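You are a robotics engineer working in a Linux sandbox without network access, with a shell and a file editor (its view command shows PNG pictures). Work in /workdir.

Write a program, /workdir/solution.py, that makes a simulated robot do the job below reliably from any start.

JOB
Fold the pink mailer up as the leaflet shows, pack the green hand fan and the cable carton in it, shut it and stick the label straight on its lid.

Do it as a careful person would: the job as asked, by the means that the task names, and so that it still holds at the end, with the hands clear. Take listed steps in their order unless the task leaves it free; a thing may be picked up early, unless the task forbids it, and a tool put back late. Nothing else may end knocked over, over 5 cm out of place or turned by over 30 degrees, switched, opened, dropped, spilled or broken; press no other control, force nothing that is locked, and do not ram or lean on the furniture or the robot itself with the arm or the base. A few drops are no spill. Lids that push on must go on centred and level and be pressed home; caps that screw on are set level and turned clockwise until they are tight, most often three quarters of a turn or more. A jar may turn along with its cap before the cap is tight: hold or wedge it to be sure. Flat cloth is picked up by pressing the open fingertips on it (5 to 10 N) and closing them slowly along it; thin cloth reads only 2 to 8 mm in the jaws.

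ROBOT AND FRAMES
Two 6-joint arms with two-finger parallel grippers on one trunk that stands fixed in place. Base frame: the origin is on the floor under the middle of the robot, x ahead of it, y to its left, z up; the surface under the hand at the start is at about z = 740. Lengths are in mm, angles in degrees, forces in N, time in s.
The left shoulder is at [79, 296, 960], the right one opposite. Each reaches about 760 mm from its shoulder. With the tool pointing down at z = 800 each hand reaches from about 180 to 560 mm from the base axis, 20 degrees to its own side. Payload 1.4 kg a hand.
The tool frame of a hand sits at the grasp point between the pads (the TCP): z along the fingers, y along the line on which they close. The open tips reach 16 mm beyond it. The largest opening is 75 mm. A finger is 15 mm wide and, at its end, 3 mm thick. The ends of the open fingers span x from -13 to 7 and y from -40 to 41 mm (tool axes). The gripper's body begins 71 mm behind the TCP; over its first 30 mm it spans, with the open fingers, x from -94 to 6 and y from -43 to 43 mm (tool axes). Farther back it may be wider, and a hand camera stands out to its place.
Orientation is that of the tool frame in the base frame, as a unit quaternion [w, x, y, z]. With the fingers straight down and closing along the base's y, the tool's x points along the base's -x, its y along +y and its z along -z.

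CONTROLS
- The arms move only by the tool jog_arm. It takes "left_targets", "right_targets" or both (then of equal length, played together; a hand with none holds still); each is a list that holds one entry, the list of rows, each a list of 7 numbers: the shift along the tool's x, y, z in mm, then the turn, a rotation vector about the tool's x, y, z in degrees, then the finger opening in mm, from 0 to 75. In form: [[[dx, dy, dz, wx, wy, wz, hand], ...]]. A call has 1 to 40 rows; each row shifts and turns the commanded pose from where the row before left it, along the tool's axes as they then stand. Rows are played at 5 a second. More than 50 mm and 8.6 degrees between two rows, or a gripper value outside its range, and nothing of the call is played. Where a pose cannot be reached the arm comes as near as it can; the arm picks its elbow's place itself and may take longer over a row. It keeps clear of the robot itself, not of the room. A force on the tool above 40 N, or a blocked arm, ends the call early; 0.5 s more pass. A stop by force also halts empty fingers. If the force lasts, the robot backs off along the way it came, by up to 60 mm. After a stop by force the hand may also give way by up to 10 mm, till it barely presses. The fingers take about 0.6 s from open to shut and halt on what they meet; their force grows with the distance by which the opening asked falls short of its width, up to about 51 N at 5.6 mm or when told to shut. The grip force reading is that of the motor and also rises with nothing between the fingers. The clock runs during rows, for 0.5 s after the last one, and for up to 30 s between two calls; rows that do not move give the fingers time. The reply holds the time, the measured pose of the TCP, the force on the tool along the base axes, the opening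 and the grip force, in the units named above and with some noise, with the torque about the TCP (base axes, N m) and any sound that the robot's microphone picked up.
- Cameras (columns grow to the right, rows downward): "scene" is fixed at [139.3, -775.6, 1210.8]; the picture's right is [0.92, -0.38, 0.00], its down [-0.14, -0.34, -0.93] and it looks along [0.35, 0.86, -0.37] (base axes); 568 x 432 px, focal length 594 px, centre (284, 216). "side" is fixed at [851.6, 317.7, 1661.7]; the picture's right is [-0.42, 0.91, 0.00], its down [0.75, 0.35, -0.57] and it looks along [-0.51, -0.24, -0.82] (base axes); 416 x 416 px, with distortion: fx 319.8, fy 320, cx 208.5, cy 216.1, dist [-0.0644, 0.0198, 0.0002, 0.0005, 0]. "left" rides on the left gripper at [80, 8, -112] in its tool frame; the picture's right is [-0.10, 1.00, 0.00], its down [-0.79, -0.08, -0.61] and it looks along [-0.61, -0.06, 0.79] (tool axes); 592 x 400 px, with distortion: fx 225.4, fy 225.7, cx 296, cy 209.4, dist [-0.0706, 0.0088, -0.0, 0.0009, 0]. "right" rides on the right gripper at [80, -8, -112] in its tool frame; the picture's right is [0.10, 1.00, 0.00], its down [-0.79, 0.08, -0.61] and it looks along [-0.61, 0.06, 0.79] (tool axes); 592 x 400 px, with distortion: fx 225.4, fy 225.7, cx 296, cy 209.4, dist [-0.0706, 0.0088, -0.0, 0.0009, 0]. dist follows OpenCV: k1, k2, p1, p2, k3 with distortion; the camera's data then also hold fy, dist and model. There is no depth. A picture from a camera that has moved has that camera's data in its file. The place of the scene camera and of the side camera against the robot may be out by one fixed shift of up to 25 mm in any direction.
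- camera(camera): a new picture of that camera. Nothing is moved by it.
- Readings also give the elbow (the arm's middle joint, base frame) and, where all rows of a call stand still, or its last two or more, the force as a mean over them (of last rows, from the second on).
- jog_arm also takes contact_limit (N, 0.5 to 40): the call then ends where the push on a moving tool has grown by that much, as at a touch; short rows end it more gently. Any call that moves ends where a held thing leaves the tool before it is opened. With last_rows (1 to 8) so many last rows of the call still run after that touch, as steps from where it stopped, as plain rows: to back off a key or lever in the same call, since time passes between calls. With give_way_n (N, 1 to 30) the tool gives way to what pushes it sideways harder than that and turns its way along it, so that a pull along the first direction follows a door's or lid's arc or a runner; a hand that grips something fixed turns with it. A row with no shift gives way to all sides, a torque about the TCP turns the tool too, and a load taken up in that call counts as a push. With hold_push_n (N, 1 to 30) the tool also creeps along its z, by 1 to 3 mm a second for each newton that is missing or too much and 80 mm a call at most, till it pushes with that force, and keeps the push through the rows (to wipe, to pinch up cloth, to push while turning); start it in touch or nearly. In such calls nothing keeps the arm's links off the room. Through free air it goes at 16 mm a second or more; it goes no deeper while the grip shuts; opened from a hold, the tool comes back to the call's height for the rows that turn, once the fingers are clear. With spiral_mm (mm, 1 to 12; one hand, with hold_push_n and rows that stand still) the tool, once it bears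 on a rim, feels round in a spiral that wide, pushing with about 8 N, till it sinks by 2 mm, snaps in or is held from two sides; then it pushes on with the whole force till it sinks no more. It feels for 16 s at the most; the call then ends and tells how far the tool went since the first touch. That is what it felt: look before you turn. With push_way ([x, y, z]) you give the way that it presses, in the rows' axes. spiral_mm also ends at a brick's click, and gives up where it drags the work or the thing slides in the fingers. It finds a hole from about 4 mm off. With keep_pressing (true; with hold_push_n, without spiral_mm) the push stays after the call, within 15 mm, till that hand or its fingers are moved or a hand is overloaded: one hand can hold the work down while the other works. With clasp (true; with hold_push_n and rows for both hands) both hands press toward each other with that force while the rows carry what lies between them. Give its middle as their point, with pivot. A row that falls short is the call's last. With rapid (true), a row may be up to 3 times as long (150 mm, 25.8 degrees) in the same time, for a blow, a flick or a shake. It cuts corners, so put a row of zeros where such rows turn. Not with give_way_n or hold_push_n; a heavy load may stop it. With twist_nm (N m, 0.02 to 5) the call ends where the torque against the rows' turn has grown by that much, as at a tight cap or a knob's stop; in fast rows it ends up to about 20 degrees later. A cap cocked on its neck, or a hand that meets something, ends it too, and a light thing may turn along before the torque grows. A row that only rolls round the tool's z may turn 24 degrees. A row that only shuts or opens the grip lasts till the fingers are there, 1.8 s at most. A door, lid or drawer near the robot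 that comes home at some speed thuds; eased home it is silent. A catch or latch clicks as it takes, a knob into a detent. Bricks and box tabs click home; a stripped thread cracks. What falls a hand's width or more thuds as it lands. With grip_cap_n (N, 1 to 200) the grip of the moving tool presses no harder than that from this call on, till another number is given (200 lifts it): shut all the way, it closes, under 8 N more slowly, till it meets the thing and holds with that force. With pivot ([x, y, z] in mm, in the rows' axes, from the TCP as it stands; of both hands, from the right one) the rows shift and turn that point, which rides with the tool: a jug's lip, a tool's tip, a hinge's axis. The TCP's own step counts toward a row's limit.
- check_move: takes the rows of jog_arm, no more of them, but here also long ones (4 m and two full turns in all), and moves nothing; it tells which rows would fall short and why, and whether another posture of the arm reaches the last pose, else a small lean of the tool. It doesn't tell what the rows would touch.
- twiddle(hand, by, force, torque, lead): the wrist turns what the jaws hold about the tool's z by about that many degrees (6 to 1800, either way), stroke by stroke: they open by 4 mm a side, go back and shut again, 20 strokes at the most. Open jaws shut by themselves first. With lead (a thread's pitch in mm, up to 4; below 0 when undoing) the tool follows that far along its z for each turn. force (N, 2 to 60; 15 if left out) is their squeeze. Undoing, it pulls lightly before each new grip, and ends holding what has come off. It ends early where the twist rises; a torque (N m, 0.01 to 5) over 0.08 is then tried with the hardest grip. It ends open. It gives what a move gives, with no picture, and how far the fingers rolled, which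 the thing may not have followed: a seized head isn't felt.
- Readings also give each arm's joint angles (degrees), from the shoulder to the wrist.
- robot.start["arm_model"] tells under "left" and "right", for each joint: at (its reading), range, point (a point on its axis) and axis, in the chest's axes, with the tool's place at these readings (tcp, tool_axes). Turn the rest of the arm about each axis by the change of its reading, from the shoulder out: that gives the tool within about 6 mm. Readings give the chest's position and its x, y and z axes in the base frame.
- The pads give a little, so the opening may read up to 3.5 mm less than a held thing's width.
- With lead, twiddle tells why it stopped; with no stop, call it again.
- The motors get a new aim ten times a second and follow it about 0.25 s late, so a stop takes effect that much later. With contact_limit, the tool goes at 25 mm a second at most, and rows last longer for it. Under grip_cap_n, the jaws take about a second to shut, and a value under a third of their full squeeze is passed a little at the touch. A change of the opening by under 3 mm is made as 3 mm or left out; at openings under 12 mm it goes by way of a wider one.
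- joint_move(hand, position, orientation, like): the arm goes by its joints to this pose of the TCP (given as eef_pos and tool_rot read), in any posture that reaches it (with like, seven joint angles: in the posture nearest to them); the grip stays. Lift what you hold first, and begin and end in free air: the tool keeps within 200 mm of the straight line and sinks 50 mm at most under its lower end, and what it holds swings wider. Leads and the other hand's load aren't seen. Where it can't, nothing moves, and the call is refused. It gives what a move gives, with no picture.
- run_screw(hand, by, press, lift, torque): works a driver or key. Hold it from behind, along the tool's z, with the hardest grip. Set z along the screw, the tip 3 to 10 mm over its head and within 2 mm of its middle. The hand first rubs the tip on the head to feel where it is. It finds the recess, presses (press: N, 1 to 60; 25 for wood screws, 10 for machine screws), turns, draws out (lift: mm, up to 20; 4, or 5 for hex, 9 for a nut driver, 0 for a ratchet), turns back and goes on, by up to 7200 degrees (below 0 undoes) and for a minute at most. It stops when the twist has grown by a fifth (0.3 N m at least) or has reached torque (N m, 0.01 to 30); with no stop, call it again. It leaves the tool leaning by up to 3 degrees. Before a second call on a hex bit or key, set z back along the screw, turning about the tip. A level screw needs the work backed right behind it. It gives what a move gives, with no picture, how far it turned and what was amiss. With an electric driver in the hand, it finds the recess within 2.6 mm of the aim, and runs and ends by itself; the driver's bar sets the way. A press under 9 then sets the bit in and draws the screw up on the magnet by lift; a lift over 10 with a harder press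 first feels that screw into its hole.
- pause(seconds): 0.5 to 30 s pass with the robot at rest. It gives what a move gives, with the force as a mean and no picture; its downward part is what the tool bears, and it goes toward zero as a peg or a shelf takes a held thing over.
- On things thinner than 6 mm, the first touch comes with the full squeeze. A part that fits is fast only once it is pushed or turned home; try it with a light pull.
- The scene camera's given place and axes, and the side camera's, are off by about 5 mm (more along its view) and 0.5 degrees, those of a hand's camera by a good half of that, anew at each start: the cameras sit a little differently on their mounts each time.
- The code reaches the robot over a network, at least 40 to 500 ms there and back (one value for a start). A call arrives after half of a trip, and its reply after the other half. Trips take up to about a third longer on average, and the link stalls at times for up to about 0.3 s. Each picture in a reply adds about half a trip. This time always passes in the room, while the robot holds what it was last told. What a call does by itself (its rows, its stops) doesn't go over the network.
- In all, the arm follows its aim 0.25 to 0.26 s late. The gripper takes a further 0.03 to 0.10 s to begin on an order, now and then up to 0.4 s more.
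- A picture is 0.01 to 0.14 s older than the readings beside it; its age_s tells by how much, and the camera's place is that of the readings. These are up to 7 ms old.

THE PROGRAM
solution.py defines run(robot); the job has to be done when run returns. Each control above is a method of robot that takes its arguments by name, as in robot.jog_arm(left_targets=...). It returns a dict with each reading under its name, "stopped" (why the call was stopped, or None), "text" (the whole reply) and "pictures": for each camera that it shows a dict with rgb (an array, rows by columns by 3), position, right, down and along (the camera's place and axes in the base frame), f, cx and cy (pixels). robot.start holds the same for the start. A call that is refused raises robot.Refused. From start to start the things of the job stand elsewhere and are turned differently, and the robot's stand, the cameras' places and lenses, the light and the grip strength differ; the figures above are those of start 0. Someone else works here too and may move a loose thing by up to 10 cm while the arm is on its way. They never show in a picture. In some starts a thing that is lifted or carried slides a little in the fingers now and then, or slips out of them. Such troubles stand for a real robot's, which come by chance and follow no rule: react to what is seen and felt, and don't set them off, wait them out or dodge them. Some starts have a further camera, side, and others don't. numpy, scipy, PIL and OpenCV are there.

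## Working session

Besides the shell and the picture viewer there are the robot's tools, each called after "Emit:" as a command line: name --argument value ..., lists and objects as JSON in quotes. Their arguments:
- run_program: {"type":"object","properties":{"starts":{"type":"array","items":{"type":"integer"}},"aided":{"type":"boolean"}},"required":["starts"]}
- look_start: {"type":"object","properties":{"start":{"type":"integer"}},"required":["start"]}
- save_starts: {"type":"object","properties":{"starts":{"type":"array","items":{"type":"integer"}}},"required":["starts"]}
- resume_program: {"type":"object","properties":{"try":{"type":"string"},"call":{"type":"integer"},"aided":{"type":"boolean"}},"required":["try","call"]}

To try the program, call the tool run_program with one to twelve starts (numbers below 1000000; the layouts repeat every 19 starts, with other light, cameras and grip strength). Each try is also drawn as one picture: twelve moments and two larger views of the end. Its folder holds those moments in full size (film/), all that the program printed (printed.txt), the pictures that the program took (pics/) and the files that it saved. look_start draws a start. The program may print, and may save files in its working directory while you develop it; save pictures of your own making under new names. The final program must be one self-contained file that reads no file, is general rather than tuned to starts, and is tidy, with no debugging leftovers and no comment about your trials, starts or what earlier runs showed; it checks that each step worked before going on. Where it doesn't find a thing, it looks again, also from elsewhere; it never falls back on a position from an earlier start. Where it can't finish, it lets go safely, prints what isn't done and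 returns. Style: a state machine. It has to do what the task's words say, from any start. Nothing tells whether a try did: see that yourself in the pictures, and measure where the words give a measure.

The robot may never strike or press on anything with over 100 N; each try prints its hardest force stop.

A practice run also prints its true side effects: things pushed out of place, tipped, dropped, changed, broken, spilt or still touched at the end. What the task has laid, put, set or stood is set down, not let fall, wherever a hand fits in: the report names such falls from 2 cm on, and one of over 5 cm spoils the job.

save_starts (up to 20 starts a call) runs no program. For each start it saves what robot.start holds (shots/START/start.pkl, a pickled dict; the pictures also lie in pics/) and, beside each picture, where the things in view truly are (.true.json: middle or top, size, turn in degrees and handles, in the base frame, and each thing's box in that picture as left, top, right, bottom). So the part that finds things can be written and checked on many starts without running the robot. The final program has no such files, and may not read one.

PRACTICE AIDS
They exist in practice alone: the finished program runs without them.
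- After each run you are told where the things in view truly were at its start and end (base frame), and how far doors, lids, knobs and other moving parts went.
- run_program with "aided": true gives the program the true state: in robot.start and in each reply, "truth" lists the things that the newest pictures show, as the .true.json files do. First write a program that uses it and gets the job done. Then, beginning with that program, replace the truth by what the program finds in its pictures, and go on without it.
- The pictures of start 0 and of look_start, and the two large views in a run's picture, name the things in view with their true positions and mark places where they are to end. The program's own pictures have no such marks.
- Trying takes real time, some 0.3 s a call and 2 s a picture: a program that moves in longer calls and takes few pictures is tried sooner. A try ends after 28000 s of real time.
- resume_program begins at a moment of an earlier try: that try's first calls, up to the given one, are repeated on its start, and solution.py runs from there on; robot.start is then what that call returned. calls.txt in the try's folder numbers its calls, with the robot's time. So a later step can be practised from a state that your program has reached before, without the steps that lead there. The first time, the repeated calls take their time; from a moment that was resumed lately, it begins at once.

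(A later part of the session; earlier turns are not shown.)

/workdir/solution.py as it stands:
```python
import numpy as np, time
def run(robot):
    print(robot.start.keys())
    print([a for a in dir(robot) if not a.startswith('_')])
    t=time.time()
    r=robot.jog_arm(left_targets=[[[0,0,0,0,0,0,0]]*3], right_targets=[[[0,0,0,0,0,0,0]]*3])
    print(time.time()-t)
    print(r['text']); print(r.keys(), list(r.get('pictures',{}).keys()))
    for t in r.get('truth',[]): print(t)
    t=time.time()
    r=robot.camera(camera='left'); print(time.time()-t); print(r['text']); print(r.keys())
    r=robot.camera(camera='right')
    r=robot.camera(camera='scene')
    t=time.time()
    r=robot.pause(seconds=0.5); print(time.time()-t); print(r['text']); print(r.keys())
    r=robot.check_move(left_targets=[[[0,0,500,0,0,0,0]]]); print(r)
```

View /workdir/runs/002_start0/film.png

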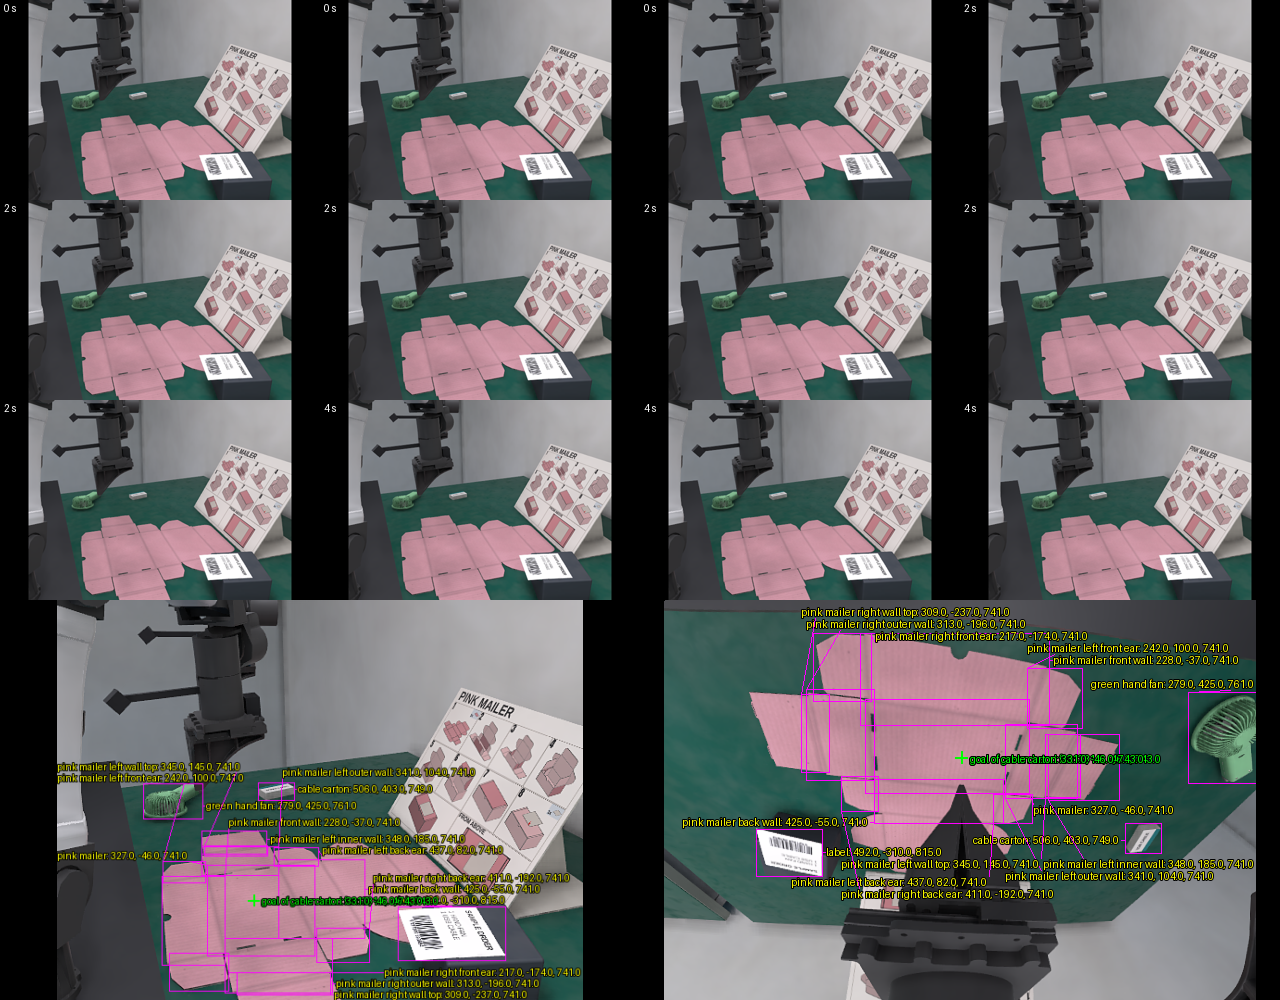

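```bash
mkdir -p /workdir/src; cd /workdir; cat > src/dev0.py <<'E'
import numpy as np, cv2, pickle, time
from scipy.spatial.transform import Rotation as Rot
np.set_printoptions(suppress=True, precision=1, linewidth=200)
def q2R(q): return Rot.from_quat([q[1],q[2],q[3],q[0]]).as_matrix()
def R2q(R):
    q=Rot.from_matrix(R).as_quat(); return [q[3],q[0],q[1],q[2]]
def rot(ax,deg):
    if isinstance(ax,str): ax=np.eye(3)['xyz'.index(ax)]
    ax=np.asarray(ax,float); return Rot.from_rotvec(ax/np.linalg.norm(ax)*np.radians(deg)).as_matrix()
def rv(R): return np.degrees(Rot.from_matrix(R).as_rotvec())
DOWN=np.diag([-1.,1,-1])
H=('left','right')
class Bot:
    def __init__(s,robot):
        s.r=robot; s.last=robot.start; s.log=[]
        s.p={h:np.array(robot.start[h+'_eef_pos'],float) for h in H}
        s.R={h:q2R(robot.start[h+'_tool_rot']) for h in H}
        s.g={h:min(75.,max(0,robot.start[h+'_width'])) for h in H}
    def pos(s,h): return np.array(s.last[h+'_eef_pos'])
    def ori(s,h): return q2R(s.last[h+'_tool_rot'])
    def rows(s,h,wps,speed,turn):
        out=[]; p,R,g=s.p[h],s.R[h],s.g[h]
        for w in wps:
            p1=np.array(w[0],float) if w[0] is not None else p
            R1=w[1] if len(w)>1 and w[1] is not None else R
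            g1=w[2] if len(w)>2 and w[2] is not None else g
            v=rv(R.T@R1); n=int(max(1,np.ceil(np.linalg.norm(p1-p)/speed),np.ceil(np.linalg.norm(v)/turn)))
            d=(p1-p)/n
            for i in range(n):
                out.append([*map(float,R.T@d),*map(float,v/n),float(g1)])
                R=R@Rot.from_rotvec(np.radians(v/n)).as_matrix()
            p,R,g=p1,R1,g1
        s.p[h],s.R[h],s.g[h]=p,R,g
        return out
    def go(s,left=None,right=None,speed=35,turn=8,tag='',quiet=False,**kw):
        rows={h:s.rows(h,w,speed,turn) for h,w in (('left',left),('right',right)) if w}
        n=max(map(len,rows.values()))
        for h in rows: rows[h]+=[[0,0,0,0,0,0,s.g[h]]]*(n-len(rows[h]))
        for i in range(0,n,40):
            s.last=s.r.jog_arm(**{h+'_targets':[rows[h][i:i+40]] for h in rows},**kw)
            s.rec(tag)
            if s.last['stopped']: print('  STOP',s.last['stopped']); break
        if not quiet:
            for h in rows: print('%5.1f'%s.last['time_s'],tag,h[0],'cmd',s.p[h],'err',s.pos(h)-s.p[h],'rot',rv(s.ori(h)@s.R[h].T),'F',np.array(s.last[h+'_ft_force']),'w',s.last[h+'_width'])
        return s.last
    def rec(s,tag,**kw):
        s.log.append(dict(tag=tag,cmd={h:(s.p[h].copy(),s.R[h].copy(),s.g[h]) for h in H},r={k:v for k,v in s.last.items() if k!='pictures'},**kw))
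    def pic(s,cam,tag=''):
        r=s.r.camera(camera=cam); s.rec(tag,cam=cam,pic=r['pictures'][cam],truth=r.get('truth')); return r['pictures'][cam]
    def save(s): pickle.dump(s.log,open('log.pkl','wb'))
    def truth(s): return {t['name'].replace('pink mailer ',''):t for t in s.last.get('truth',[])}
E
cat > src/e1.py <<'E'
def run(robot):
    b=Bot(robot)
    try:
        b.go(left=[([300,330,1000],DOWN,75)],right=[([330,-60,950],DOWN,75)],tag='a')
        b.go(right=[([330,-60,950],DOWN,75)],tag='a0')
        b.go(right=[([330,-60,950],DOWN,75)],tag='a0')
        b.pic('right','blank')
        b.go(right=[([420,-60,900],DOWN,75)],tag='b'); b.pic('right','blank')
        b.go(right=[([520,-60,860],rot('y',15)@DOWN,75)],tag='c'); b.pic('right','blank')
        b.go(right=[([330,-60,860],rot('y',20)@DOWN,75)],tag='d'); b.pic('right','blank')
        b.go(right=[([330,-200,830],rot('y',20)@DOWN,75)],tag='d'); b.pic('right','blank')
        b.go(right=[([560,-80,900],rot('y',-15)@DOWN,75)],tag='leaf'); b.pic('right','leaf')
        b.go(right=[([600,-80,960],rot('y',-15)@DOWN,75)],tag='leaf'); b.pic('right','leaf')
        # look at the left gripper
        Rl=rot('z',90)@rot('y',-30)@DOWN
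        b.go(right=[([380,-60,900],DOWN,75),([380,-60,900],Rl,75)],left=[([380,110,850],DOWN,75)],tag='grip'); b.pic('right','grip')
        b.go(left=[([380,110,850],DOWN,0)],tag='grip'); b.pic('right','grip')
        b.go(left=[([380,110,850],rot('z',-90)@DOWN,75)],tag='grip'); b.pic('right','grip')
        b.go(left=[([380,110,850],rot('z',-90)@DOWN,0)],tag='grip'); b.pic('right','grip')
        b.go(left=[([380,110,850],rot('z',-45)@DOWN,40)],tag='grip'); b.pic('right','grip')
        b.go(left=[([380,170,850],rot('z',45)@DOWN,40)],tag='grip'); b.pic('right','grip'); b.pic('scene')
    finally: b.save()
E
cat src/dev0.py src/e1.py > solution.py
```

```text
(no output)
```

Emit:
run_program --starts '[0]' --aided true

```text
start 0: the program ran to its end; ended at 30 s after 29 calls; force stops 0; side effects: none; picture: runs/003_start0/film.png
truly, at the start (base frame, mm): pink mailer middle [327.0, -46.0, 741.0], turned -95.0 degrees; green hand fan middle [279.0, 425.0, 761.0], turned 143.0 degrees; pink mailer inside top [331.0, -46.0, 743.0], turned -95.0 degrees; cable carton middle [506.0, 403.0, 749.0], turned -171.0 degrees; label middle [492.0, -310.0, 815.0], turned -108.0 degrees; pink mailer front wall middle [228.0, -37.0, 741.0], turned to 0.0 degrees (shut 90.0, open 0.0); pink mailer left front ear middle [242.0, 100.0, 741.0], turned to -0.0 degrees (shut 90.0, open 0.0); pink mailer right front ear middle [217.0, -174.0, 741.0], turned to -0.0 degrees (shut 90.0, open 0.0); pink mailer left inner wall middle [348.0, 185.0, 741.0], turned to 0.0 degrees (shut 90.0, open 0.0); pink mailer left outer wall middle [341.0, 104.0, 741.0], turned to 0.0 degrees (shut 90.0, open 0.0); pink mailer back wall middle [425.0, -55.0, 741.0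], turned to -0.0 degrees (shut 90.0, open 0.0); pink mailer right outer wall middle [313.0, -196.0, 741.0], turned to -0.0 degrees (shut 90.0, open 0.0); pink mailer left wall top middle [345.0, 145.0, 741.0], turned to 0.0 degrees (shut 90.0, open 0.0); pink mailer right wall top middle [309.0, -237.0, 741.0], turned to 0.0 degrees (shut 90.0, open 0.0); pink mailer left back ear middle [437.0, 82.0, 741.0], turned to 0.0 degrees (shut 90.0, open 0.0); pink mailer right back ear middle [411.0, -192.0, 741.0], turned to 0.0 degrees (shut 90.0, open 0.0)
truly, at the end (base frame, mm): pink mailer middle [327.0, -46.0, 741.0], turned -95.0 degrees; green hand fan middle [279.0, 425.0, 761.0], turned 143.0 degrees; pink mailer inside top [331.0, -46.0, 743.0], turned -95.0 degrees; cable carton middle [506.0, 403.0, 749.0], turned -171.0 degrees; label middle [492.0, -310.0, 815.0], turned -108.0 degrees; pink mailer left inner wall middle [348.0, 185.0, 741.0], turned to 0.0 degrees (shut 90.0, open 0.0); pink mailer left wall top middle [345.0, 145.0, 741.0], turned to 0.0 degrees (shut 90.0, open 0.0); pink mailer left outer wall middle [341.0, 104.0, 741.0], turned to 0.0 degrees (shut 90.0, open 0.0); pink mailer left back ear middle [437.0, 82.0, 741.0], turned to 0.0 degrees (shut 90.0, open 0.0); pink mailer front wall middle [228.0, -37.0, 741.0], turned to 0.0 degrees (shut 90.0, open 0.0); pink mailer left front ear middle [242.0, 100.0, 741.0], turned to -0.0 degrees (shut 90.0, open 0.0); pink mailer left lid wing middle [534.0, 65.0, 741.0], turned to 0.0 degrees (shut 90.0, open 0.0); pink mailer back wall middle [425.0, -55.0, 741.0], turned to -0.0 degrees (shut 90.0, open 0.0); pink mailer right front ear middle [217.0, -174.0, 741.0], turned to -0.0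 degrees (shut 90.0, open 0.0); pink mailer right outer wall middle [313.0, -196.0, 741.0], turned to -0.0 degrees (shut 90.0, open 0.0); pink mailer right wall top middle [309.0, -237.0, 741.0], turned to 0.0 degrees (shut 90.0, open 0.0)
truly, parts that move: pink mailer front wall turns from 90 (shut) to 0 (open) degrees: 0 at the start, 0 to 0 on the way, 0 at the end; pink mailer left front ear turns from 90 (shut) to 0 (open) degrees: -0 at the start, -0 to -0 on the way, -0 at the end; pink mailer right front ear turns from 90 (shut) to 0 (open) degrees: -0 at the start, -0 to -0 on the way, -0 at the end; pink mailer left inner wall turns from 90 (shut) to 0 (open) degrees: 0 at the start, 0 to 0 on the way, 0 at the end; pink mailer left outer wall turns from 90 (shut) to 0 (open) degrees: 0 at the start, 0 to 0 on the way, 0 at the end; pink mailer back wall turns from 90 (shut) to 0 (open) degrees: -0 at the start, -0 to -0 on the way, -0 at the end; pink mailer right outer wall turns from 90 (shut) to 0 (open) degrees: -0 at the start, -0 to -0 on the way, -0 at the end; pink mailer left wall top turns from 90 (shut) to 0 (open) degrees: 0 at the start, 0 to 0 on the way, 0 at the end
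  1.2 a l cmd [ 300.  330. 1000.] err [ 1.  -0.1  0.1] rot [0.  0.2 0.1] F [-0.4  0.6 -0.9] w 74.9
  1.2 a r cmd [330. -60. 950.] err [ 0.4 -1.  -0.5] rot [ 0.  -0.1 -0.2] F [-1.9 -0.7 -0.7] w 74.9
  2.1 a0 r cmd [330. -60. 950.] err [ 0.4 -1.  -0.4] rot [ 0.  -0.1 -0.2] F [-1.  -0.7  0. ] w 74.9
  3.0 a0 r cmd [330. -60. 950.] err [ 0.5 -1.  -0.4] rot [ 0.  -0.1 -0.2] F [-1.6 -0.2 -0.6] w 74.9
  4.4 b r cmd [420. -60. 900.] err [-0.9 -0.3  3.6] rot [ 0.  -0.3 -0.1] F [-6.2 -3.1 -0.3] w 74.9
  5.4 c r cmd [520. -60. 860.] err [-82.2  -2.2  26. ] rot [ -1.2 -10.9   0. ] F [-5.9 -2.8 -1.4] w 74.9
  7.4 d r cmd [330. -60. 860.] err [-75.5  -3.2 -13.7] rot [ -0.5 -11.6  -0. ] F [-1.4 -0.5 -0.9] w 74.9
  9.3 d r cmd [ 330. -200.  830.] err [-69.6   0.3  -8.1] rot [ -0.1 -11.6  -0.3] F [2.1 0.3 0.1] w 74.9
 11.7 leaf r cmd [560. -80. 900.] err [-90.6  -2.2  38.2] rot [  0.1 -11.6   0. ] F [-5.6 -2.9 -1.3] w 74.9
 13.1 leaf r cmd [600. -80. 960.] err [-100.5   -0.2   49.1] rot [  0.2 -12.7  -0.1] F [-2.2 -2.  -1.3] w 74.9
 17.8 grip l cmd [380. 110. 850.] err [-1.   0.8  0.2] rot [-0.3  0.1 -0.1] F [-1.3  1.6  0. ] w 74.9
 17.8 grip r cmd [380. -60. 900.] err [-83.7   0.6   0.2] rot [ -0.3 -11.6  -0.3] F [0.9 1.2 0.9] w 74.9
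 19.2 grip l cmd [380. 110. 850.] err [-0.8  1.   0.2] rot [-0.2  0.  -0.1] F [-0.3  0.1  0.3] w 0.0
 22.4 grip l cmd [380. 110. 850.] err [ 0.5  1.3 -2. ] rot [0.2 0.2 0.4] F [ 3.4 -2.4  0.2] w 74.5
 23.8 grip l cmd [380. 110. 850.] err [-0.2  1.1 -2.1] rot [0.3 0.3 0.3] F [ 0.8 -0.1 -0.2] w 0.0
 25.9 grip l cmd [380. 110. 850.] err [-0.7 -0.6  0.4] rot [-0.1 -0.3 -0.3] F [-0.8  1.3  0.3] w 40.2
 29.1 grip l cmd [380. 170. 850.] err [ 0.  -0.1 -1.2] rot [ 0.3  0.2 -0.2] F [ 2.8 -0.5 -1.2] w 40.2
```

```bash
cd /workdir; d=$(ls -d runs/* | tail -1); ls $d $d/pics; cat $d/printed.txt
```

```text
runs/003_start0:
calls.txt
film
film.png
log.pkl
pics
printed.txt
solution.py

runs/003_start0/pics:
000_left.json
000_left.png
000_right.json
000_right.png
000_scene.json
000_scene.png
000_side.json
000_side.png
004_right.json
004_right.png
006_right.json
006_right.png
009_right.json
009_right.png
011_right.json
011_right.png
013_right.json
013_right.png
016_right.json
016_right.png
018_right.json
018_right.png
021_right.json
021_right.png
023_right.json
023_right.png
025_right.json
025_right.png
028_right.json
028_right.png
030_right.json
030_right.png
033_right.json
033_right.png
034_scene.json
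034_scene.png
  1.2 a l cmd [ 300.  330. 1000.] err [ 1.  -0.1  0.1] rot [0.  0.2 0.1] F [-0.4  0.6 -0.9] w 74.9
  1.2 a r cmd [330. -60. 950.] err [ 0.4 -1.  -0.5] rot [ 0.  -0.1 -0.2] F [-1.9 -0.7 -0.7] w 74.9
  2.1 a0 r cmd [330. -60. 950.] err [ 0.4 -1.  -0.4] rot [ 0.  -0.1 -0.2] F [-1.  -0.7  0. ] w 74.9
  3.0 a0 r cmd [330. -60. 950.] err [ 0.5 -1.  -0.4] rot [ 0.  -0.1 -0.2] F [-1.6 -0.2 -0.6] w 74.9
  4.4 b r cmd [420. -60. 900.] err [-0.9 -0.3  3.6] rot [ 0.  -0.3 -0.1] F [-6.2 -3.1 -0.3] w 74.9
  5.4 c r cmd [520. -60. 860.] err [-82.2  -2.2  26. ] rot [ -1.2 -10.9   0. ] F [-5.9 -2.8 -1.4] w 74.9
  7.4 d r cmd [330. -60. 860.] err [-75.5  -3.2 -13.7] rot [ -0.5 -11.6  -0. ] F [-1.4 -0.5 -0.9] w 74.9
  9.3 d r cmd [ 330. -200.  830.] err [-69.6   0.3  -8.1] rot [ -0.1 -11.6  -0.3] F [2.1 0.3 0.1] w 74.9
 11.7 leaf r cmd [560. -80. 900.] err [-90.6  -2.2  38.2] rot [  0.1 -11.6   0. ] F [-5.6 -2.9 -1.3] w 74.9
 13.1 leaf r cmd [600. -80. 960.] err [-100.5   -0.2   49.1] rot [  0.2 -12.7  -0.1] F [-2.2 -2.  -1.3] w 74.9
 17.8 grip l cmd [380. 110. 850.] err [-1.   0.8  0.2] rot [-0.3  0.1 -0.1] F [-1.3  1.6  0. ] w 74.9
 17.8 grip r cmd [380. -60. 900.] err [-83.7   0.6   0.2] rot [ -0.3 -11.6  -0.3] F [0.9 1.2 0.9] w 74.9
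 19.2 grip l cmd [380. 110. 850.] err [-0.8  1.   0.2] rot [-0.2  0.  -0.1] F [-0.3  0.1  0.3] w 0.0
 22.4 grip l cmd [380. 110. 850.] err [ 0.5  1.3 -2. ] rot [0.2 0.2 0.4] F [ 3.4 -2.4  0.2] w 74.5
 23.8 grip l cmd [380. 110. 850.] err [-0.2  1.1 -2.1] rot [0.3 0.3 0.3] F [ 0.8 -0.1 -0.2] w 0.0
 25.9 grip l cmd [380. 110. 850.] err [-0.7 -0.6  0.4] rot [-0.1 -0.3 -0.3] F [-0.8  1.3  0.3] w 40.2
 29.1 grip l cmd [380. 170. 850.] err [ 0.  -0.1 -1.2] rot [ 0.3  0.2 -0.2] F [ 2.8 -0.5 -1.2] w 40.2
```

```bash
cd /workdir; cat > tmp/sheet.py <<'E'
import sys
from PIL import Image, ImageDraw
# usage: sheet.py out cols scale files...
out,cols,sc=sys.argv[1],int(sys.argv[2]),float(sys.argv[3]); fs=sys.argv[4:]
ims=[Image.open(f).convert('RGB') for f in fs]
w=int(max(i.width for i in ims)*sc); h=int(max(i.height for i in ims)*sc)
W=Image.new('RGB',(w*cols,h*((len(ims)+cols-1)//cols)))
for k,(i,f) in enumerate(zip(ims,fs)):
    i=i.resize((int(i.width*sc),int(i.height*sc)),Image.LANCZOS); ImageDraw.Draw(i).text((3,3),f.split('/')[-1],fill=(255,255,0))
    W.paste(i,(w*(k%cols),h*(k//cols)))
W.save(out)
E
d=runs/003_start0/pics; python3 tmp/sheet.py tmp/a.png 3 1 $d/0{04,06,11,13,16,18}_right.png; python3 tmp/sheet.py tmp/b.png 3 1 $d/0{21,23,25,28,30,33}_right.png
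python3 - <<'E'
import pickle
L=pickle.load(open('/workdir/runs/003_start0/log.pkl','rb'))
for l in L:
    if 'cam' not in l: print(l['tag'],l['r']['right_joint angles'],l['r']['right_eef_pos'],[x for x in l['r']['text'].split('\n') if not x.startswith(('left','right','time','chest'))])
E
```

```text
a [37.2, 27.6, 0.0, 77.0, 75.3, 90.1, 37.4] [330.4, -61.0, 949.5] []
a0 [37.2, 27.6, 0.0, 77.0, 75.3, 90.1, 37.4] [330.4, -61.0, 949.6] []
a0 [37.2, 27.6, 0.0, 77.0, 75.3, 90.1, 37.4] [330.5, -61.0, 949.6] []
b [30.8, 48.0, 0.0, 54.1, 77.7, 90.2, 30.9] [419.1, -60.3, 903.6] []
c [29.0, 61.2, 0.0, 34.5, 88.4, 88.9, 29.2] [437.8, -62.2, 886.0] []
d [42.3, 26.9, 0.0, 104.7, 55.0, 84.8, 42.0] [254.5, -63.2, 846.3] []
d [20.4, 17.6, 0.0, 125.0, 45.2, 87.0, 20.6] [260.4, -199.7, 821.9] []
leaf [30.1, 29.9, 0.0, 77.1, 49.5, 102.9, 27.4] [469.4, -82.2, 938.2] []
leaf [28.6, 39.2, 0.0, 46.1, 69.9, 102.6, 26.0] [499.5, -80.2, 1009.1] []
grip [44.2, -1.5, 0.0, 127.7, 24.7, 76.7, -45.2] [296.3, -59.4, 900.2] []
grip [44.1, -1.6, 0.0, 127.8, 24.7, 76.4, -45.5] [296.2, -59.4, 900.3] []
grip [44.1, -1.6, 0.0, 127.8, 24.7, 76.4, -45.5] [296.2, -59.4, 900.3] []
grip [44.1, -1.6, 0.0, 127.8, 24.7, 76.4, -45.5] [296.2, -59.5, 900.3] []
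grip [44.1, -1.6, 0.0, 127.8, 24.7, 76.4, -45.5] [296.2, -59.5, 900.3] []
grip [44.0, -1.6, 0.0, 127.9, 24.7, 76.4, -45.5] [296.2, -59.6, 900.2] []
```

View /workdir/tmp/a.png

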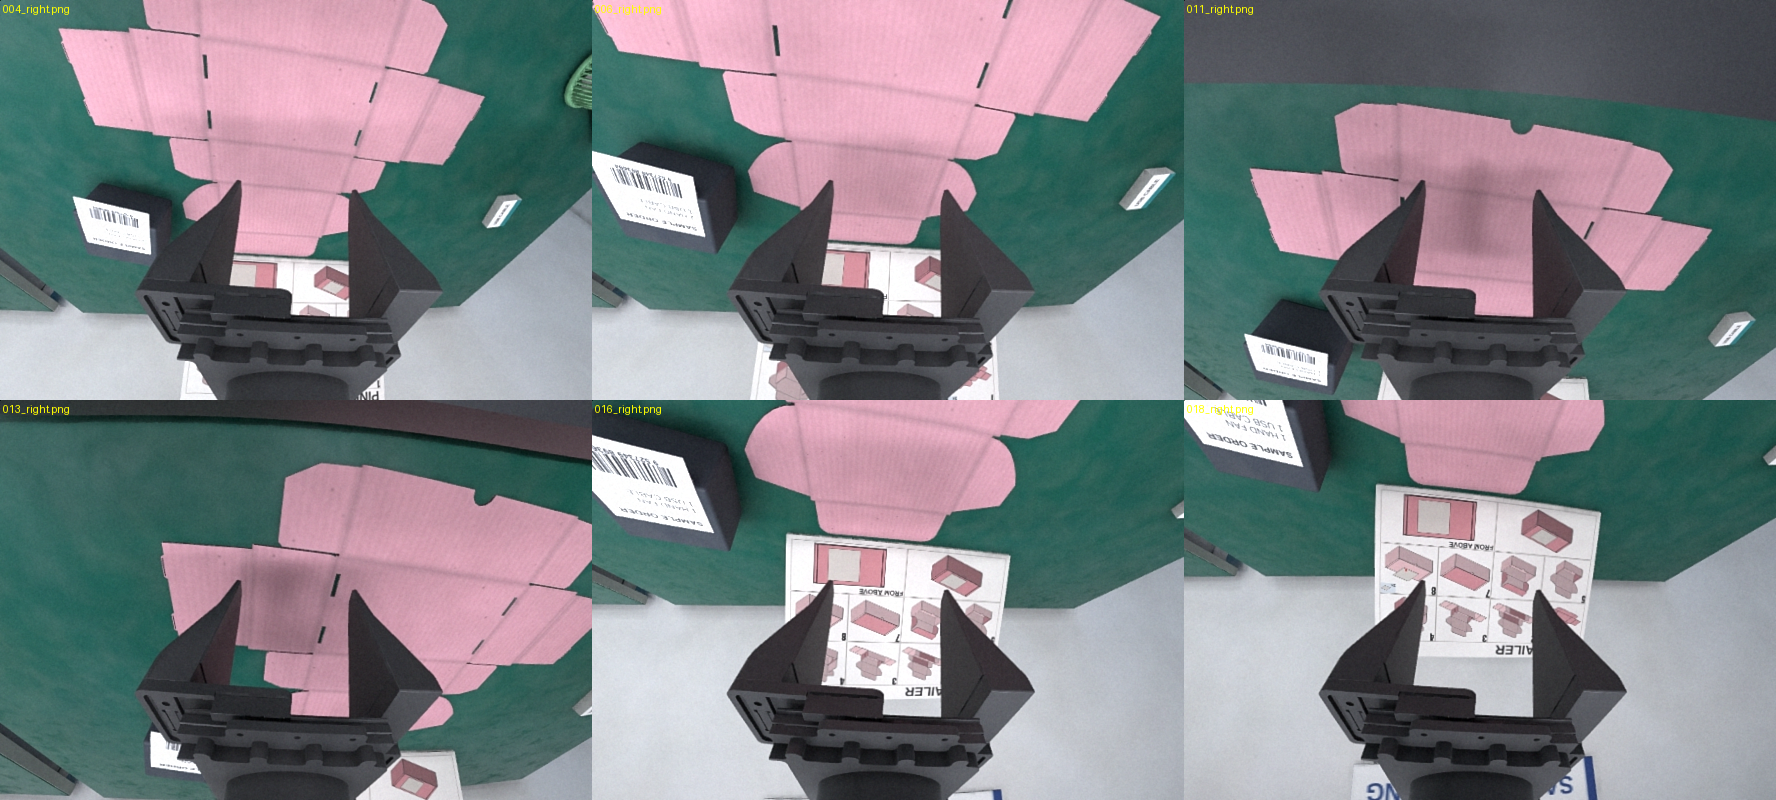

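View /workdir/tmp/b.png

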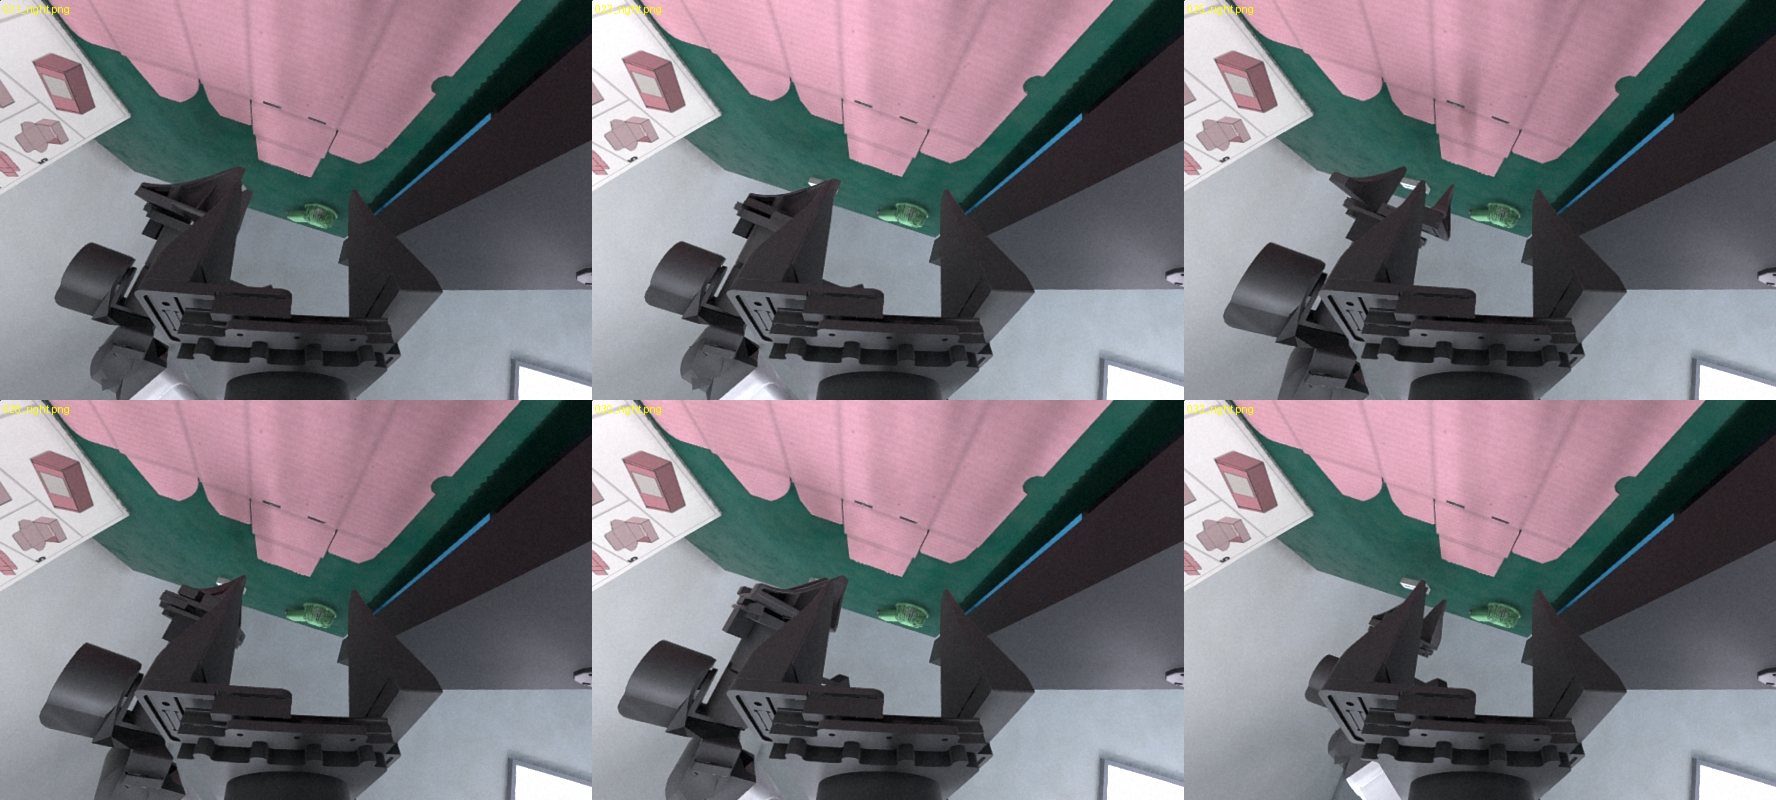

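```bash
cd /workdir; cat > tmp/kinfit.py <<'E'
import pickle,numpy as np,glob
from scipy.spatial.transform import Rotation as Rot
from scipy.optimize import least_squares
np.set_printoptions(suppress=True,precision=2,linewidth=200)
L=pickle.load(open('/workdir/runs/003_start0/log.pkl','rb'))
print([l['r']['text'] for l in L if l['tag']=='c'][0].split('right_elbow')[1])
rs=[l['r'] for l in L if 'cam' not in l]+[pickle.load(open(f,'rb')) for f in glob.glob('shots/*/start.pkl')]
def r(ax,d): return Rot.from_rotvec(np.eye(3)[ax]*np.radians(d)).as_matrix()
def q2R(q): return Rot.from_quat([q[1],q[2],q[3],q[0]]).as_matrix()
def fk(P,h,q):
    s=1 if h=='right' else -1
    a1,L2,L3,o3,a4,b4,a5,b5,tx,tz=P
    R=r(2,s*q[0]); p=np.array([60,-300*s,960.])+R@[a1,0,0]
    R=R@r(1,q[1]); p=p+R@[0,0,L2]
    R=R@r(1,q[3]); p=p+R@[-o3,0,L3]
    R=R@r(1,q[4]); p=p+R@[-a4,0,b4]   # z along the tool, x toward the camera
    R=R@r(0,s*(q[5]-90)); p=p+R@[0,0,0]
    R=R@r(2,s*q[6]); p=p+R@[tx,0,tz]
    return p,R
def res(P):
    o=[]
    for x in rs:
        for h in ('left','right'):
            p,R=fk(P,h,x[h+'_joint angles']); o+=[p-x[h+'_eef_pos'],np.degrees(Rot.from_matrix(R.T@q2R(x[h+'_tool_rot'])).as_rotvec())]
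    return np.concatenate(o)
S=least_squares(res,[20,264,245,60,0,70,0,0,44,160.])
print(S.x,np.abs(S.fun.reshape(-1,6)).max(0))
E
python3 tmp/kinfit.py
```

```text
: [280.2, -178.2, 1087.1]
right hand out of reach, approached as far as the arm can: row 1 (row 1: joint 4 at its end (1 is at the shoulder); short by 4.0 mm and 1.0 degrees)
right joints allow a turn about the tool's z of: [90.0, -10.0]
chest position: [-0.0, -0.0, 960.0]
chest axes: [[1.0, 0.0, 0.0], [0.0, 1.0, 0.0], [0.0, 0.0, 1.0]]
[ 20.19 263.89 244.82  59.9    0.11  74.38 357.61 195.49  44.11 165.79] [0.65 0.65 0.48 0.19 0.15 0.13]
```

```bash
cd /workdir; cat > tmp/rect.py <<'E'
import pickle,numpy as np,cv2,json,glob
from scipy.optimize import least_squares
from scipy.spatial.transform import Rotation as Rot
from scipy.ndimage import map_coordinates
def proj(pic,P,dx=None):
    Rc=np.array([pic['right'],pic['down'],pic['along']]); c=np.array(pic['position'])
    if dx is not None: Rc=Rc@Rot.from_rotvec(dx[:3]).as_matrix(); c=c+dx[3:]
    q=(P-c)@Rc.T; x=q[...,0]/q[...,2]; y=q[...,1]/q[...,2]
    if 'dist' in pic:
        k1,k2,p1,p2,k3=pic['dist']; r2=x*x+y*y; f=1+k1*r2+k2*r2*r2+k3*r2**3
        x,y=x*f+2*p1*x*y+p2*(r2+2*x*x),y*f+p1*(r2+2*y*y)+2*p2*x*y
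    return np.stack([pic['f']*x+pic['cx'],pic.get('fy',pic['f'])*y+pic['cy']],-1)
if __name__=='__main__':
    L=pickle.load(open('runs/003_start0/log.pkl','rb'))
    pics=[l['pic'] for l in L if 'cam' in l]
    S=2; X,Y=np.meshgrid(np.arange(-160,350,1/S),np.arange(-290,290,1/S),indexing='ij')
    a=np.radians(-5.4); P=np.stack([327+X*np.cos(a)-Y*np.sin(a),-46+X*np.sin(a)+Y*np.cos(a),X*0+743],-1)
    out=[]
    for k in (0,1):
        uv=proj(pics[k],P).astype(np.float32); im=cv2.remap(pics[k]['rgb'],uv[...,0],uv[...,1],cv2.INTER_CUBIC)
        for x in range(-150,350,50): cv2.line(im,(0,(x+160)*S),(im.shape[1],(x+160)*S),(255,255,0),1); cv2.putText(im,str(x),(0,(x+160)*S),0,.4,(255,255,0))
        for y in range(-250,290,50): cv2.line(im,((y+290)*S,0),((y+290)*S,im.shape[0]),(255,255,0),1); cv2.putText(im,str(y),((y+290)*S,10),0,.4,(255,255,0))
        out.append(im)
    cv2.imwrite('tmp/a.png',np.hstack(out)[...,::-1])
E
python3 tmp/rect.py
```

```text
(no output)
```

View /workdir/tmp/a.png

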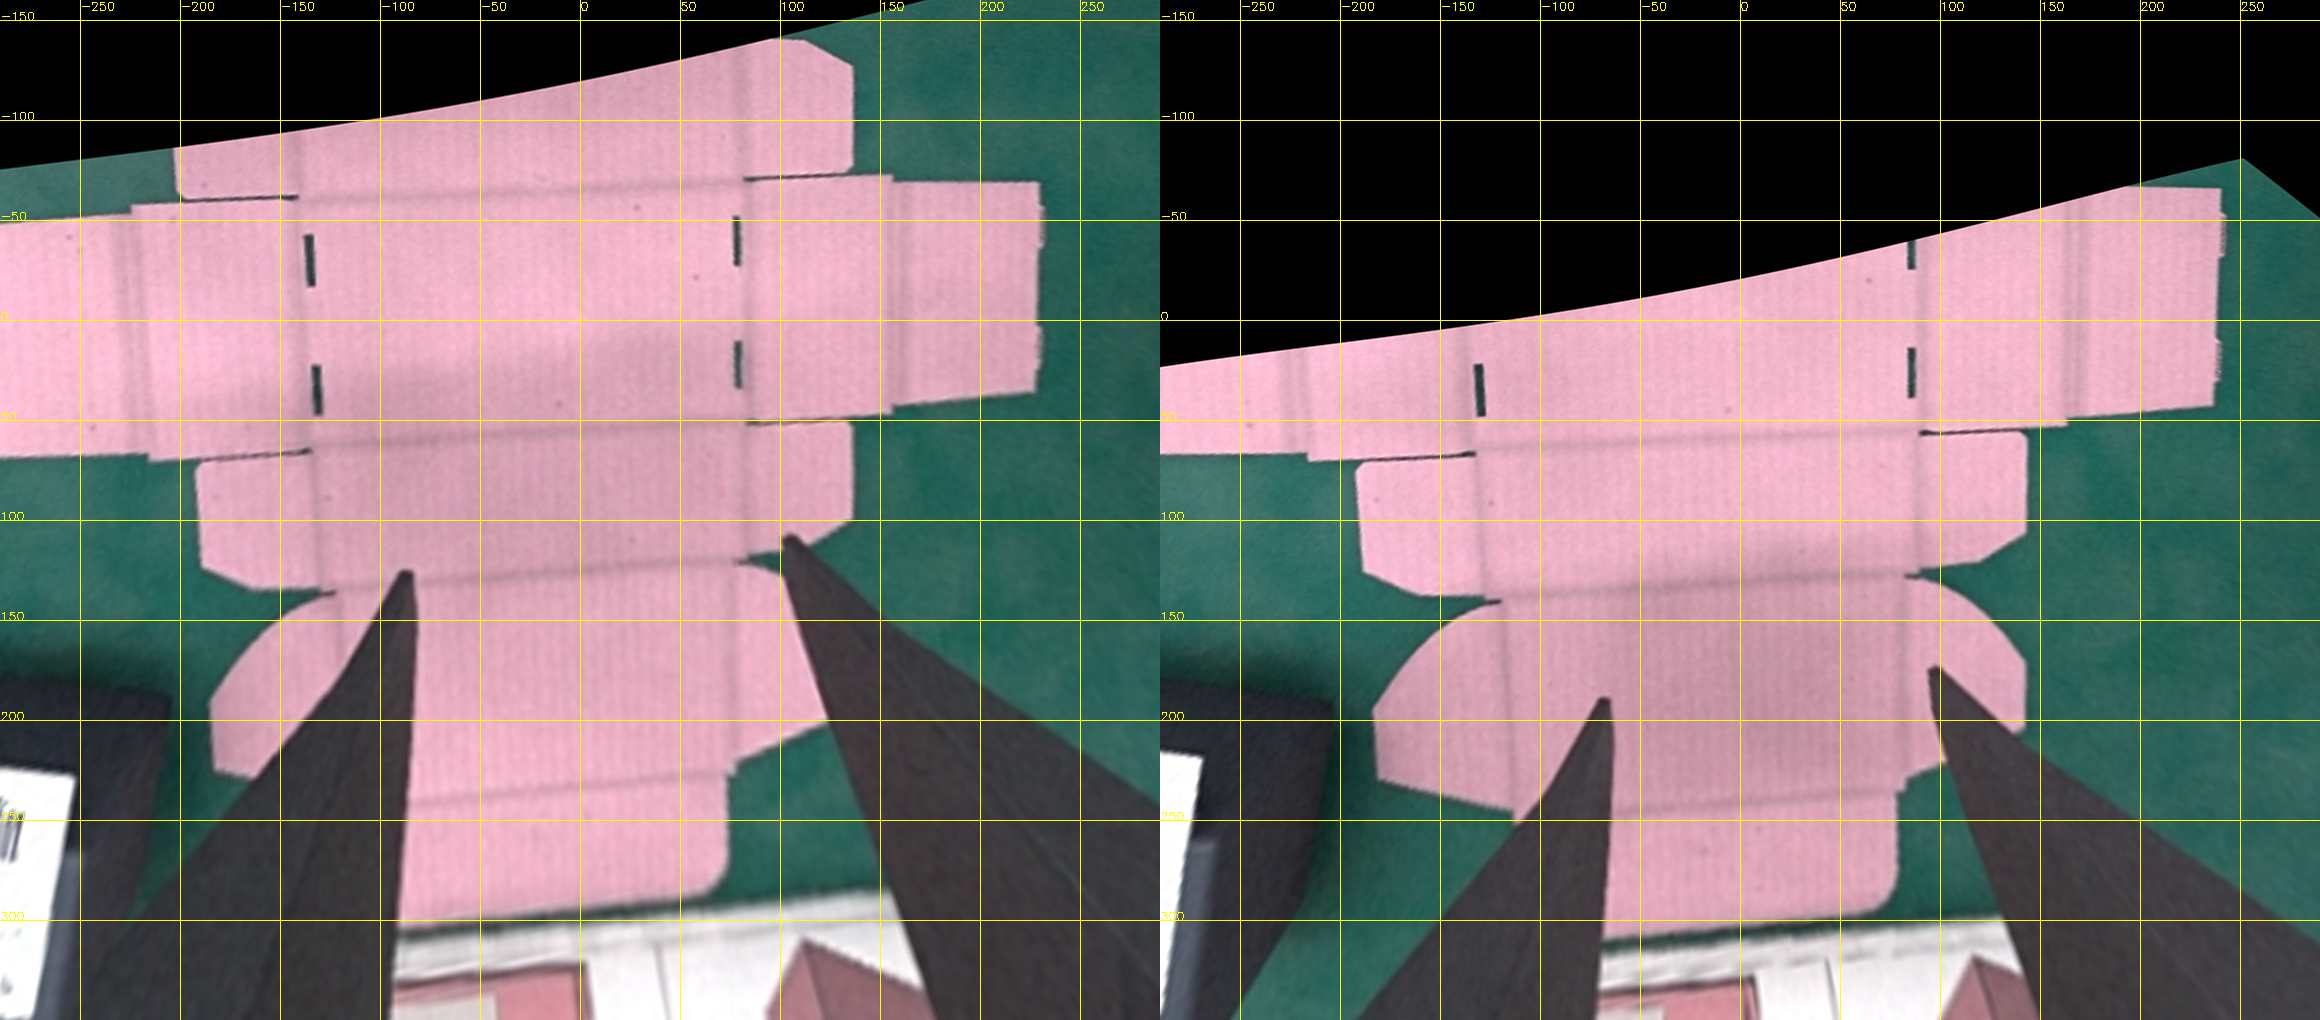

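```bash
cd /workdir; cat > tmp/tmpl.py <<'E'
import pickle,numpy as np,cv2,json,glob,sys
sys.path.insert(0,'tmp')
from rect import proj
from scipy.optimize import least_squares
from scipy.spatial.transform import Rotation as Rot
from scipy.ndimage import map_coordinates
np.set_printoptions(suppress=True,precision=2,linewidth=200)
# features with known places (creases) + rough outline
half=[(-136.5,12),(-136.5,110),(-134,110),(-134,143),(-121,167),(-66,167),(-63,164),None,(-61.5,168),(-61.5,188.5),(-58,188.5),(-56,267.5),(56,267.5),(58,188.5),(61.5,188.5),(61.5,168),None,(63,164),(66,167),(121,167),(134,143),(134,118),None,(143,122),(155,139),(175,155),(198,166),(236,166),(255,102),(257,98),(305,98),(320,92),(326,77),(326,0)]
crease=[((-61.5,-105),(-61.5,105)),((61.5,-105),(61.5,105)),((136.5,-95),(136.5,95))]
for s in (1,-1): crease+=[((-130,110*s),(-66,110*s)),((130,110*s),(66,110*s)),((-15,113.3*s),(15,113.3*s)),((142,101.8*s),(250,101.8*s)),((-55,191.8*s),(55,191.8*s))]
def samples():
    P=[];N=[]
    for s in (1,-1):
        for a,b in zip(half,half[1:]):
            if a is None or b is None: continue
            a=np.array(a,float);b=np.array(b,float);L=np.linalg.norm(b-a)
            if L<8: continue
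            n=np.array([-(b-a)[1],(b-a)[0]])/L
            for t in np.linspace(3/L,1-3/L,max(1,int(L/5))): P.append((a+t*(b-a))*[1,s]);N.append(n*[1,s])
    return np.array(P),np.array(N)
P2,N2=samples()
def pinkness(rgb):
    f=rgb.astype(np.float32); return f[...,0]-f[...,1]*1.0
def fit(pic,c,a):
    Rm=Rot.from_euler('z',a).as_matrix()
    W=lambda p,z=743: np.c_[p,np.zeros(len(p))]@Rm.T+[c[0],c[1],z]
    pk=pinkness(pic['rgb']); dx=np.zeros(6)
    X,Y=np.meshgrid(np.arange(-220,400,2.),np.arange(-350,350,2.),indexing='ij')
    uv=proj(pic,W(np.c_[X.ravel(),Y.ravel()])).reshape(*X.shape,2).astype(np.float32)
    r=cv2.remap(np.where(pk>20,1,np.where(pk<-20,-1,0)).astype(np.float32),uv[...,0],uv[...,1],cv2.INTER_LINEAR)
    poly=np.array([p for p in half if p]); poly=np.r_[poly,(poly*[1,-1])[::-1]]
    T=np.zeros((260,300),np.uint8); cv2.fillPoly(T,[np.int32((poly[:,::-1]+[300,160])/2)],1); T=T.astype(np.float32)*2-1
    m=cv2.matchTemplate(r,T,cv2.TM_CCORR); i,j=np.unravel_index(m.argmax(),m.shape)
    dx[3:]=-Rm@[2*i-60,2*j-50,0]
    for rad in (14,10,8,5,4,3,3,3):
        u=proj(pic,W(P2),dx); n=proj(pic,W(P2+N2),dx)-u; t=proj(pic,W(P2+N2[:,::-1]*[1,-1]),dx)-u
        nn=t[:,::-1]*[1,-1]; nn/=np.linalg.norm(nn,axis=1)[:,None]; nn*=np.sign((nn*n).sum(1))[:,None]
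        ts=np.arange(-rad-2,rad+2.1,.25); q=u[:,None]+ts[None,:,None]*nn[:,None]
        v=map_coordinates(pk,[q[...,1],q[...,0]],order=1,cval=np.nan)
        g=v[:,:-8]-v[:,8:]; g=np.nan_to_num(g); k=g.argmax(1); I=np.arange(len(k))
        kk=np.clip(k[:,None]+np.arange(-4,5),0,g.shape[1]-1); w=np.maximum(g[I[:,None],kk]-.5*g[I,k][:,None],0)+1e-9
        off=(ts[4:-4][kk]*w).sum(1)/w.sum(1)
        ok=(g[I,k]>25)&(v[I,np.minimum(k+12,v.shape[1]-1)]<-12)&(v[I,np.maximum(k-4,0)]>20)
        tgt=u+off[:,None]*nn
        def res(d): return np.r_[((proj(pic,W(P2[ok]),d)-tgt[ok])*nn[ok]).sum(1),d[:3]*2,d[3:]/30]
        S=least_squares(res,dx,loss='cauchy',f_scale=rad/4,x_scale=[.01]*3+[3]*3); dx=S.x
    print(ok.sum(),np.median(np.abs(S.fun)).round(2),np.degrees(dx[:3]),dx[3:])
    S=3; X,Y=np.meshgrid(np.arange(-150,340,1/S),np.arange(-285,285,1/S),indexing='ij')
    uv=proj(pic,W(np.c_[X.ravel(),Y.ravel()]),dx).reshape(*X.shape,2).astype(np.float32)
    return cv2.remap(pic['rgb'],uv[...,0],uv[...,1],cv2.INTER_CUBIC),uv
if __name__=='__main__':
    L=pickle.load(open('runs/003_start0/log.pkl','rb'))
    pics=[l['pic'] for l in L if 'cam' in l]
    acc=0;wt=0
    for k in (0,1,2,3,4,6):
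        im,uv=fit(pics[k],(327,-46),np.radians(-5.4)); im=im.astype(np.float32)
        J=np.linalg.norm(np.gradient(uv,axis=0),axis=2)*np.linalg.norm(np.gradient(uv,axis=1),axis=2)
        val=(im[...,0]-im[...,1]>20)|(im[...,0]-im[...,1]<-20); val=cv2.morphologyEx(val.astype(np.uint8),cv2.MORPH_CLOSE,np.ones((15,15))); val=cv2.erode(val,np.ones((15,15)))
        w=val*np.minimum(J,.3)**3+1e-12
        acc=acc+im*w[...,None]; wt=wt+w
    im=(acc/wt[...,None]).astype(np.uint8); S=3
    cv2.imwrite('tmp/templ.png',im[...,::-1])
    for x in range(-140,340,20): cv2.line(im,(0,(x+150)*S),(12,(x+150)*S),(255,255,0),1); cv2.putText(im,str(x),(12,(x+150)*S),0,.4,(255,255,0))
    for y in range(-280,290,20): cv2.line(im,((y+285)*S,0),((y+285)*S,12),(255,255,0),1); cv2.putText(im,str(y),((y+285)*S,22),0,.4,(255,255,0))
    for s in (1,-1):
        for p in half:
            if p: cv2.circle(im,(int((p[1]*s+285)*S),int((p[0]+150)*S)),2,(0,0,255),-1)
    for a,b in crease:
        for p in (a,b): cv2.circle(im,(int((p[1]+285)*S),int((p[0]+150)*S)),2,(255,0,0),-1)
    cv2.imwrite('tmp/a.png',im[...,::-1])
E
python3 tmp/tmpl.py
```

```text
230 0.46 [-3.11  4.32  2.07] [-17.75  11.17  -7.68]
216 0.47 [-2.97  4.99  1.95] [-19.57   6.58  -8.35]
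202 0.52 [-4.    7.84  2.12] [-13.66  10.27   2.2 ]
190 0.25 [-0.95  1.41  2.31] [-25.8   -3.38 -13.26]
232 0.38 [-2.11  5.34  2.16] [-16.86   5.76  -6.36]
101 0.32 [-4.59  0.27  0.98] [17.94 -0.36  6.34]
numpy/linalg/_linalg.py:2828: RuntimeWarning: overflow encountered in multiply
  s = (x.conj() * x).real
numpy/linalg/_linalg.py:2829: RuntimeWarning: overflow encountered in reduce
  return sqrt(add.reduce(s, axis=axis, keepdims=keepdims))
```

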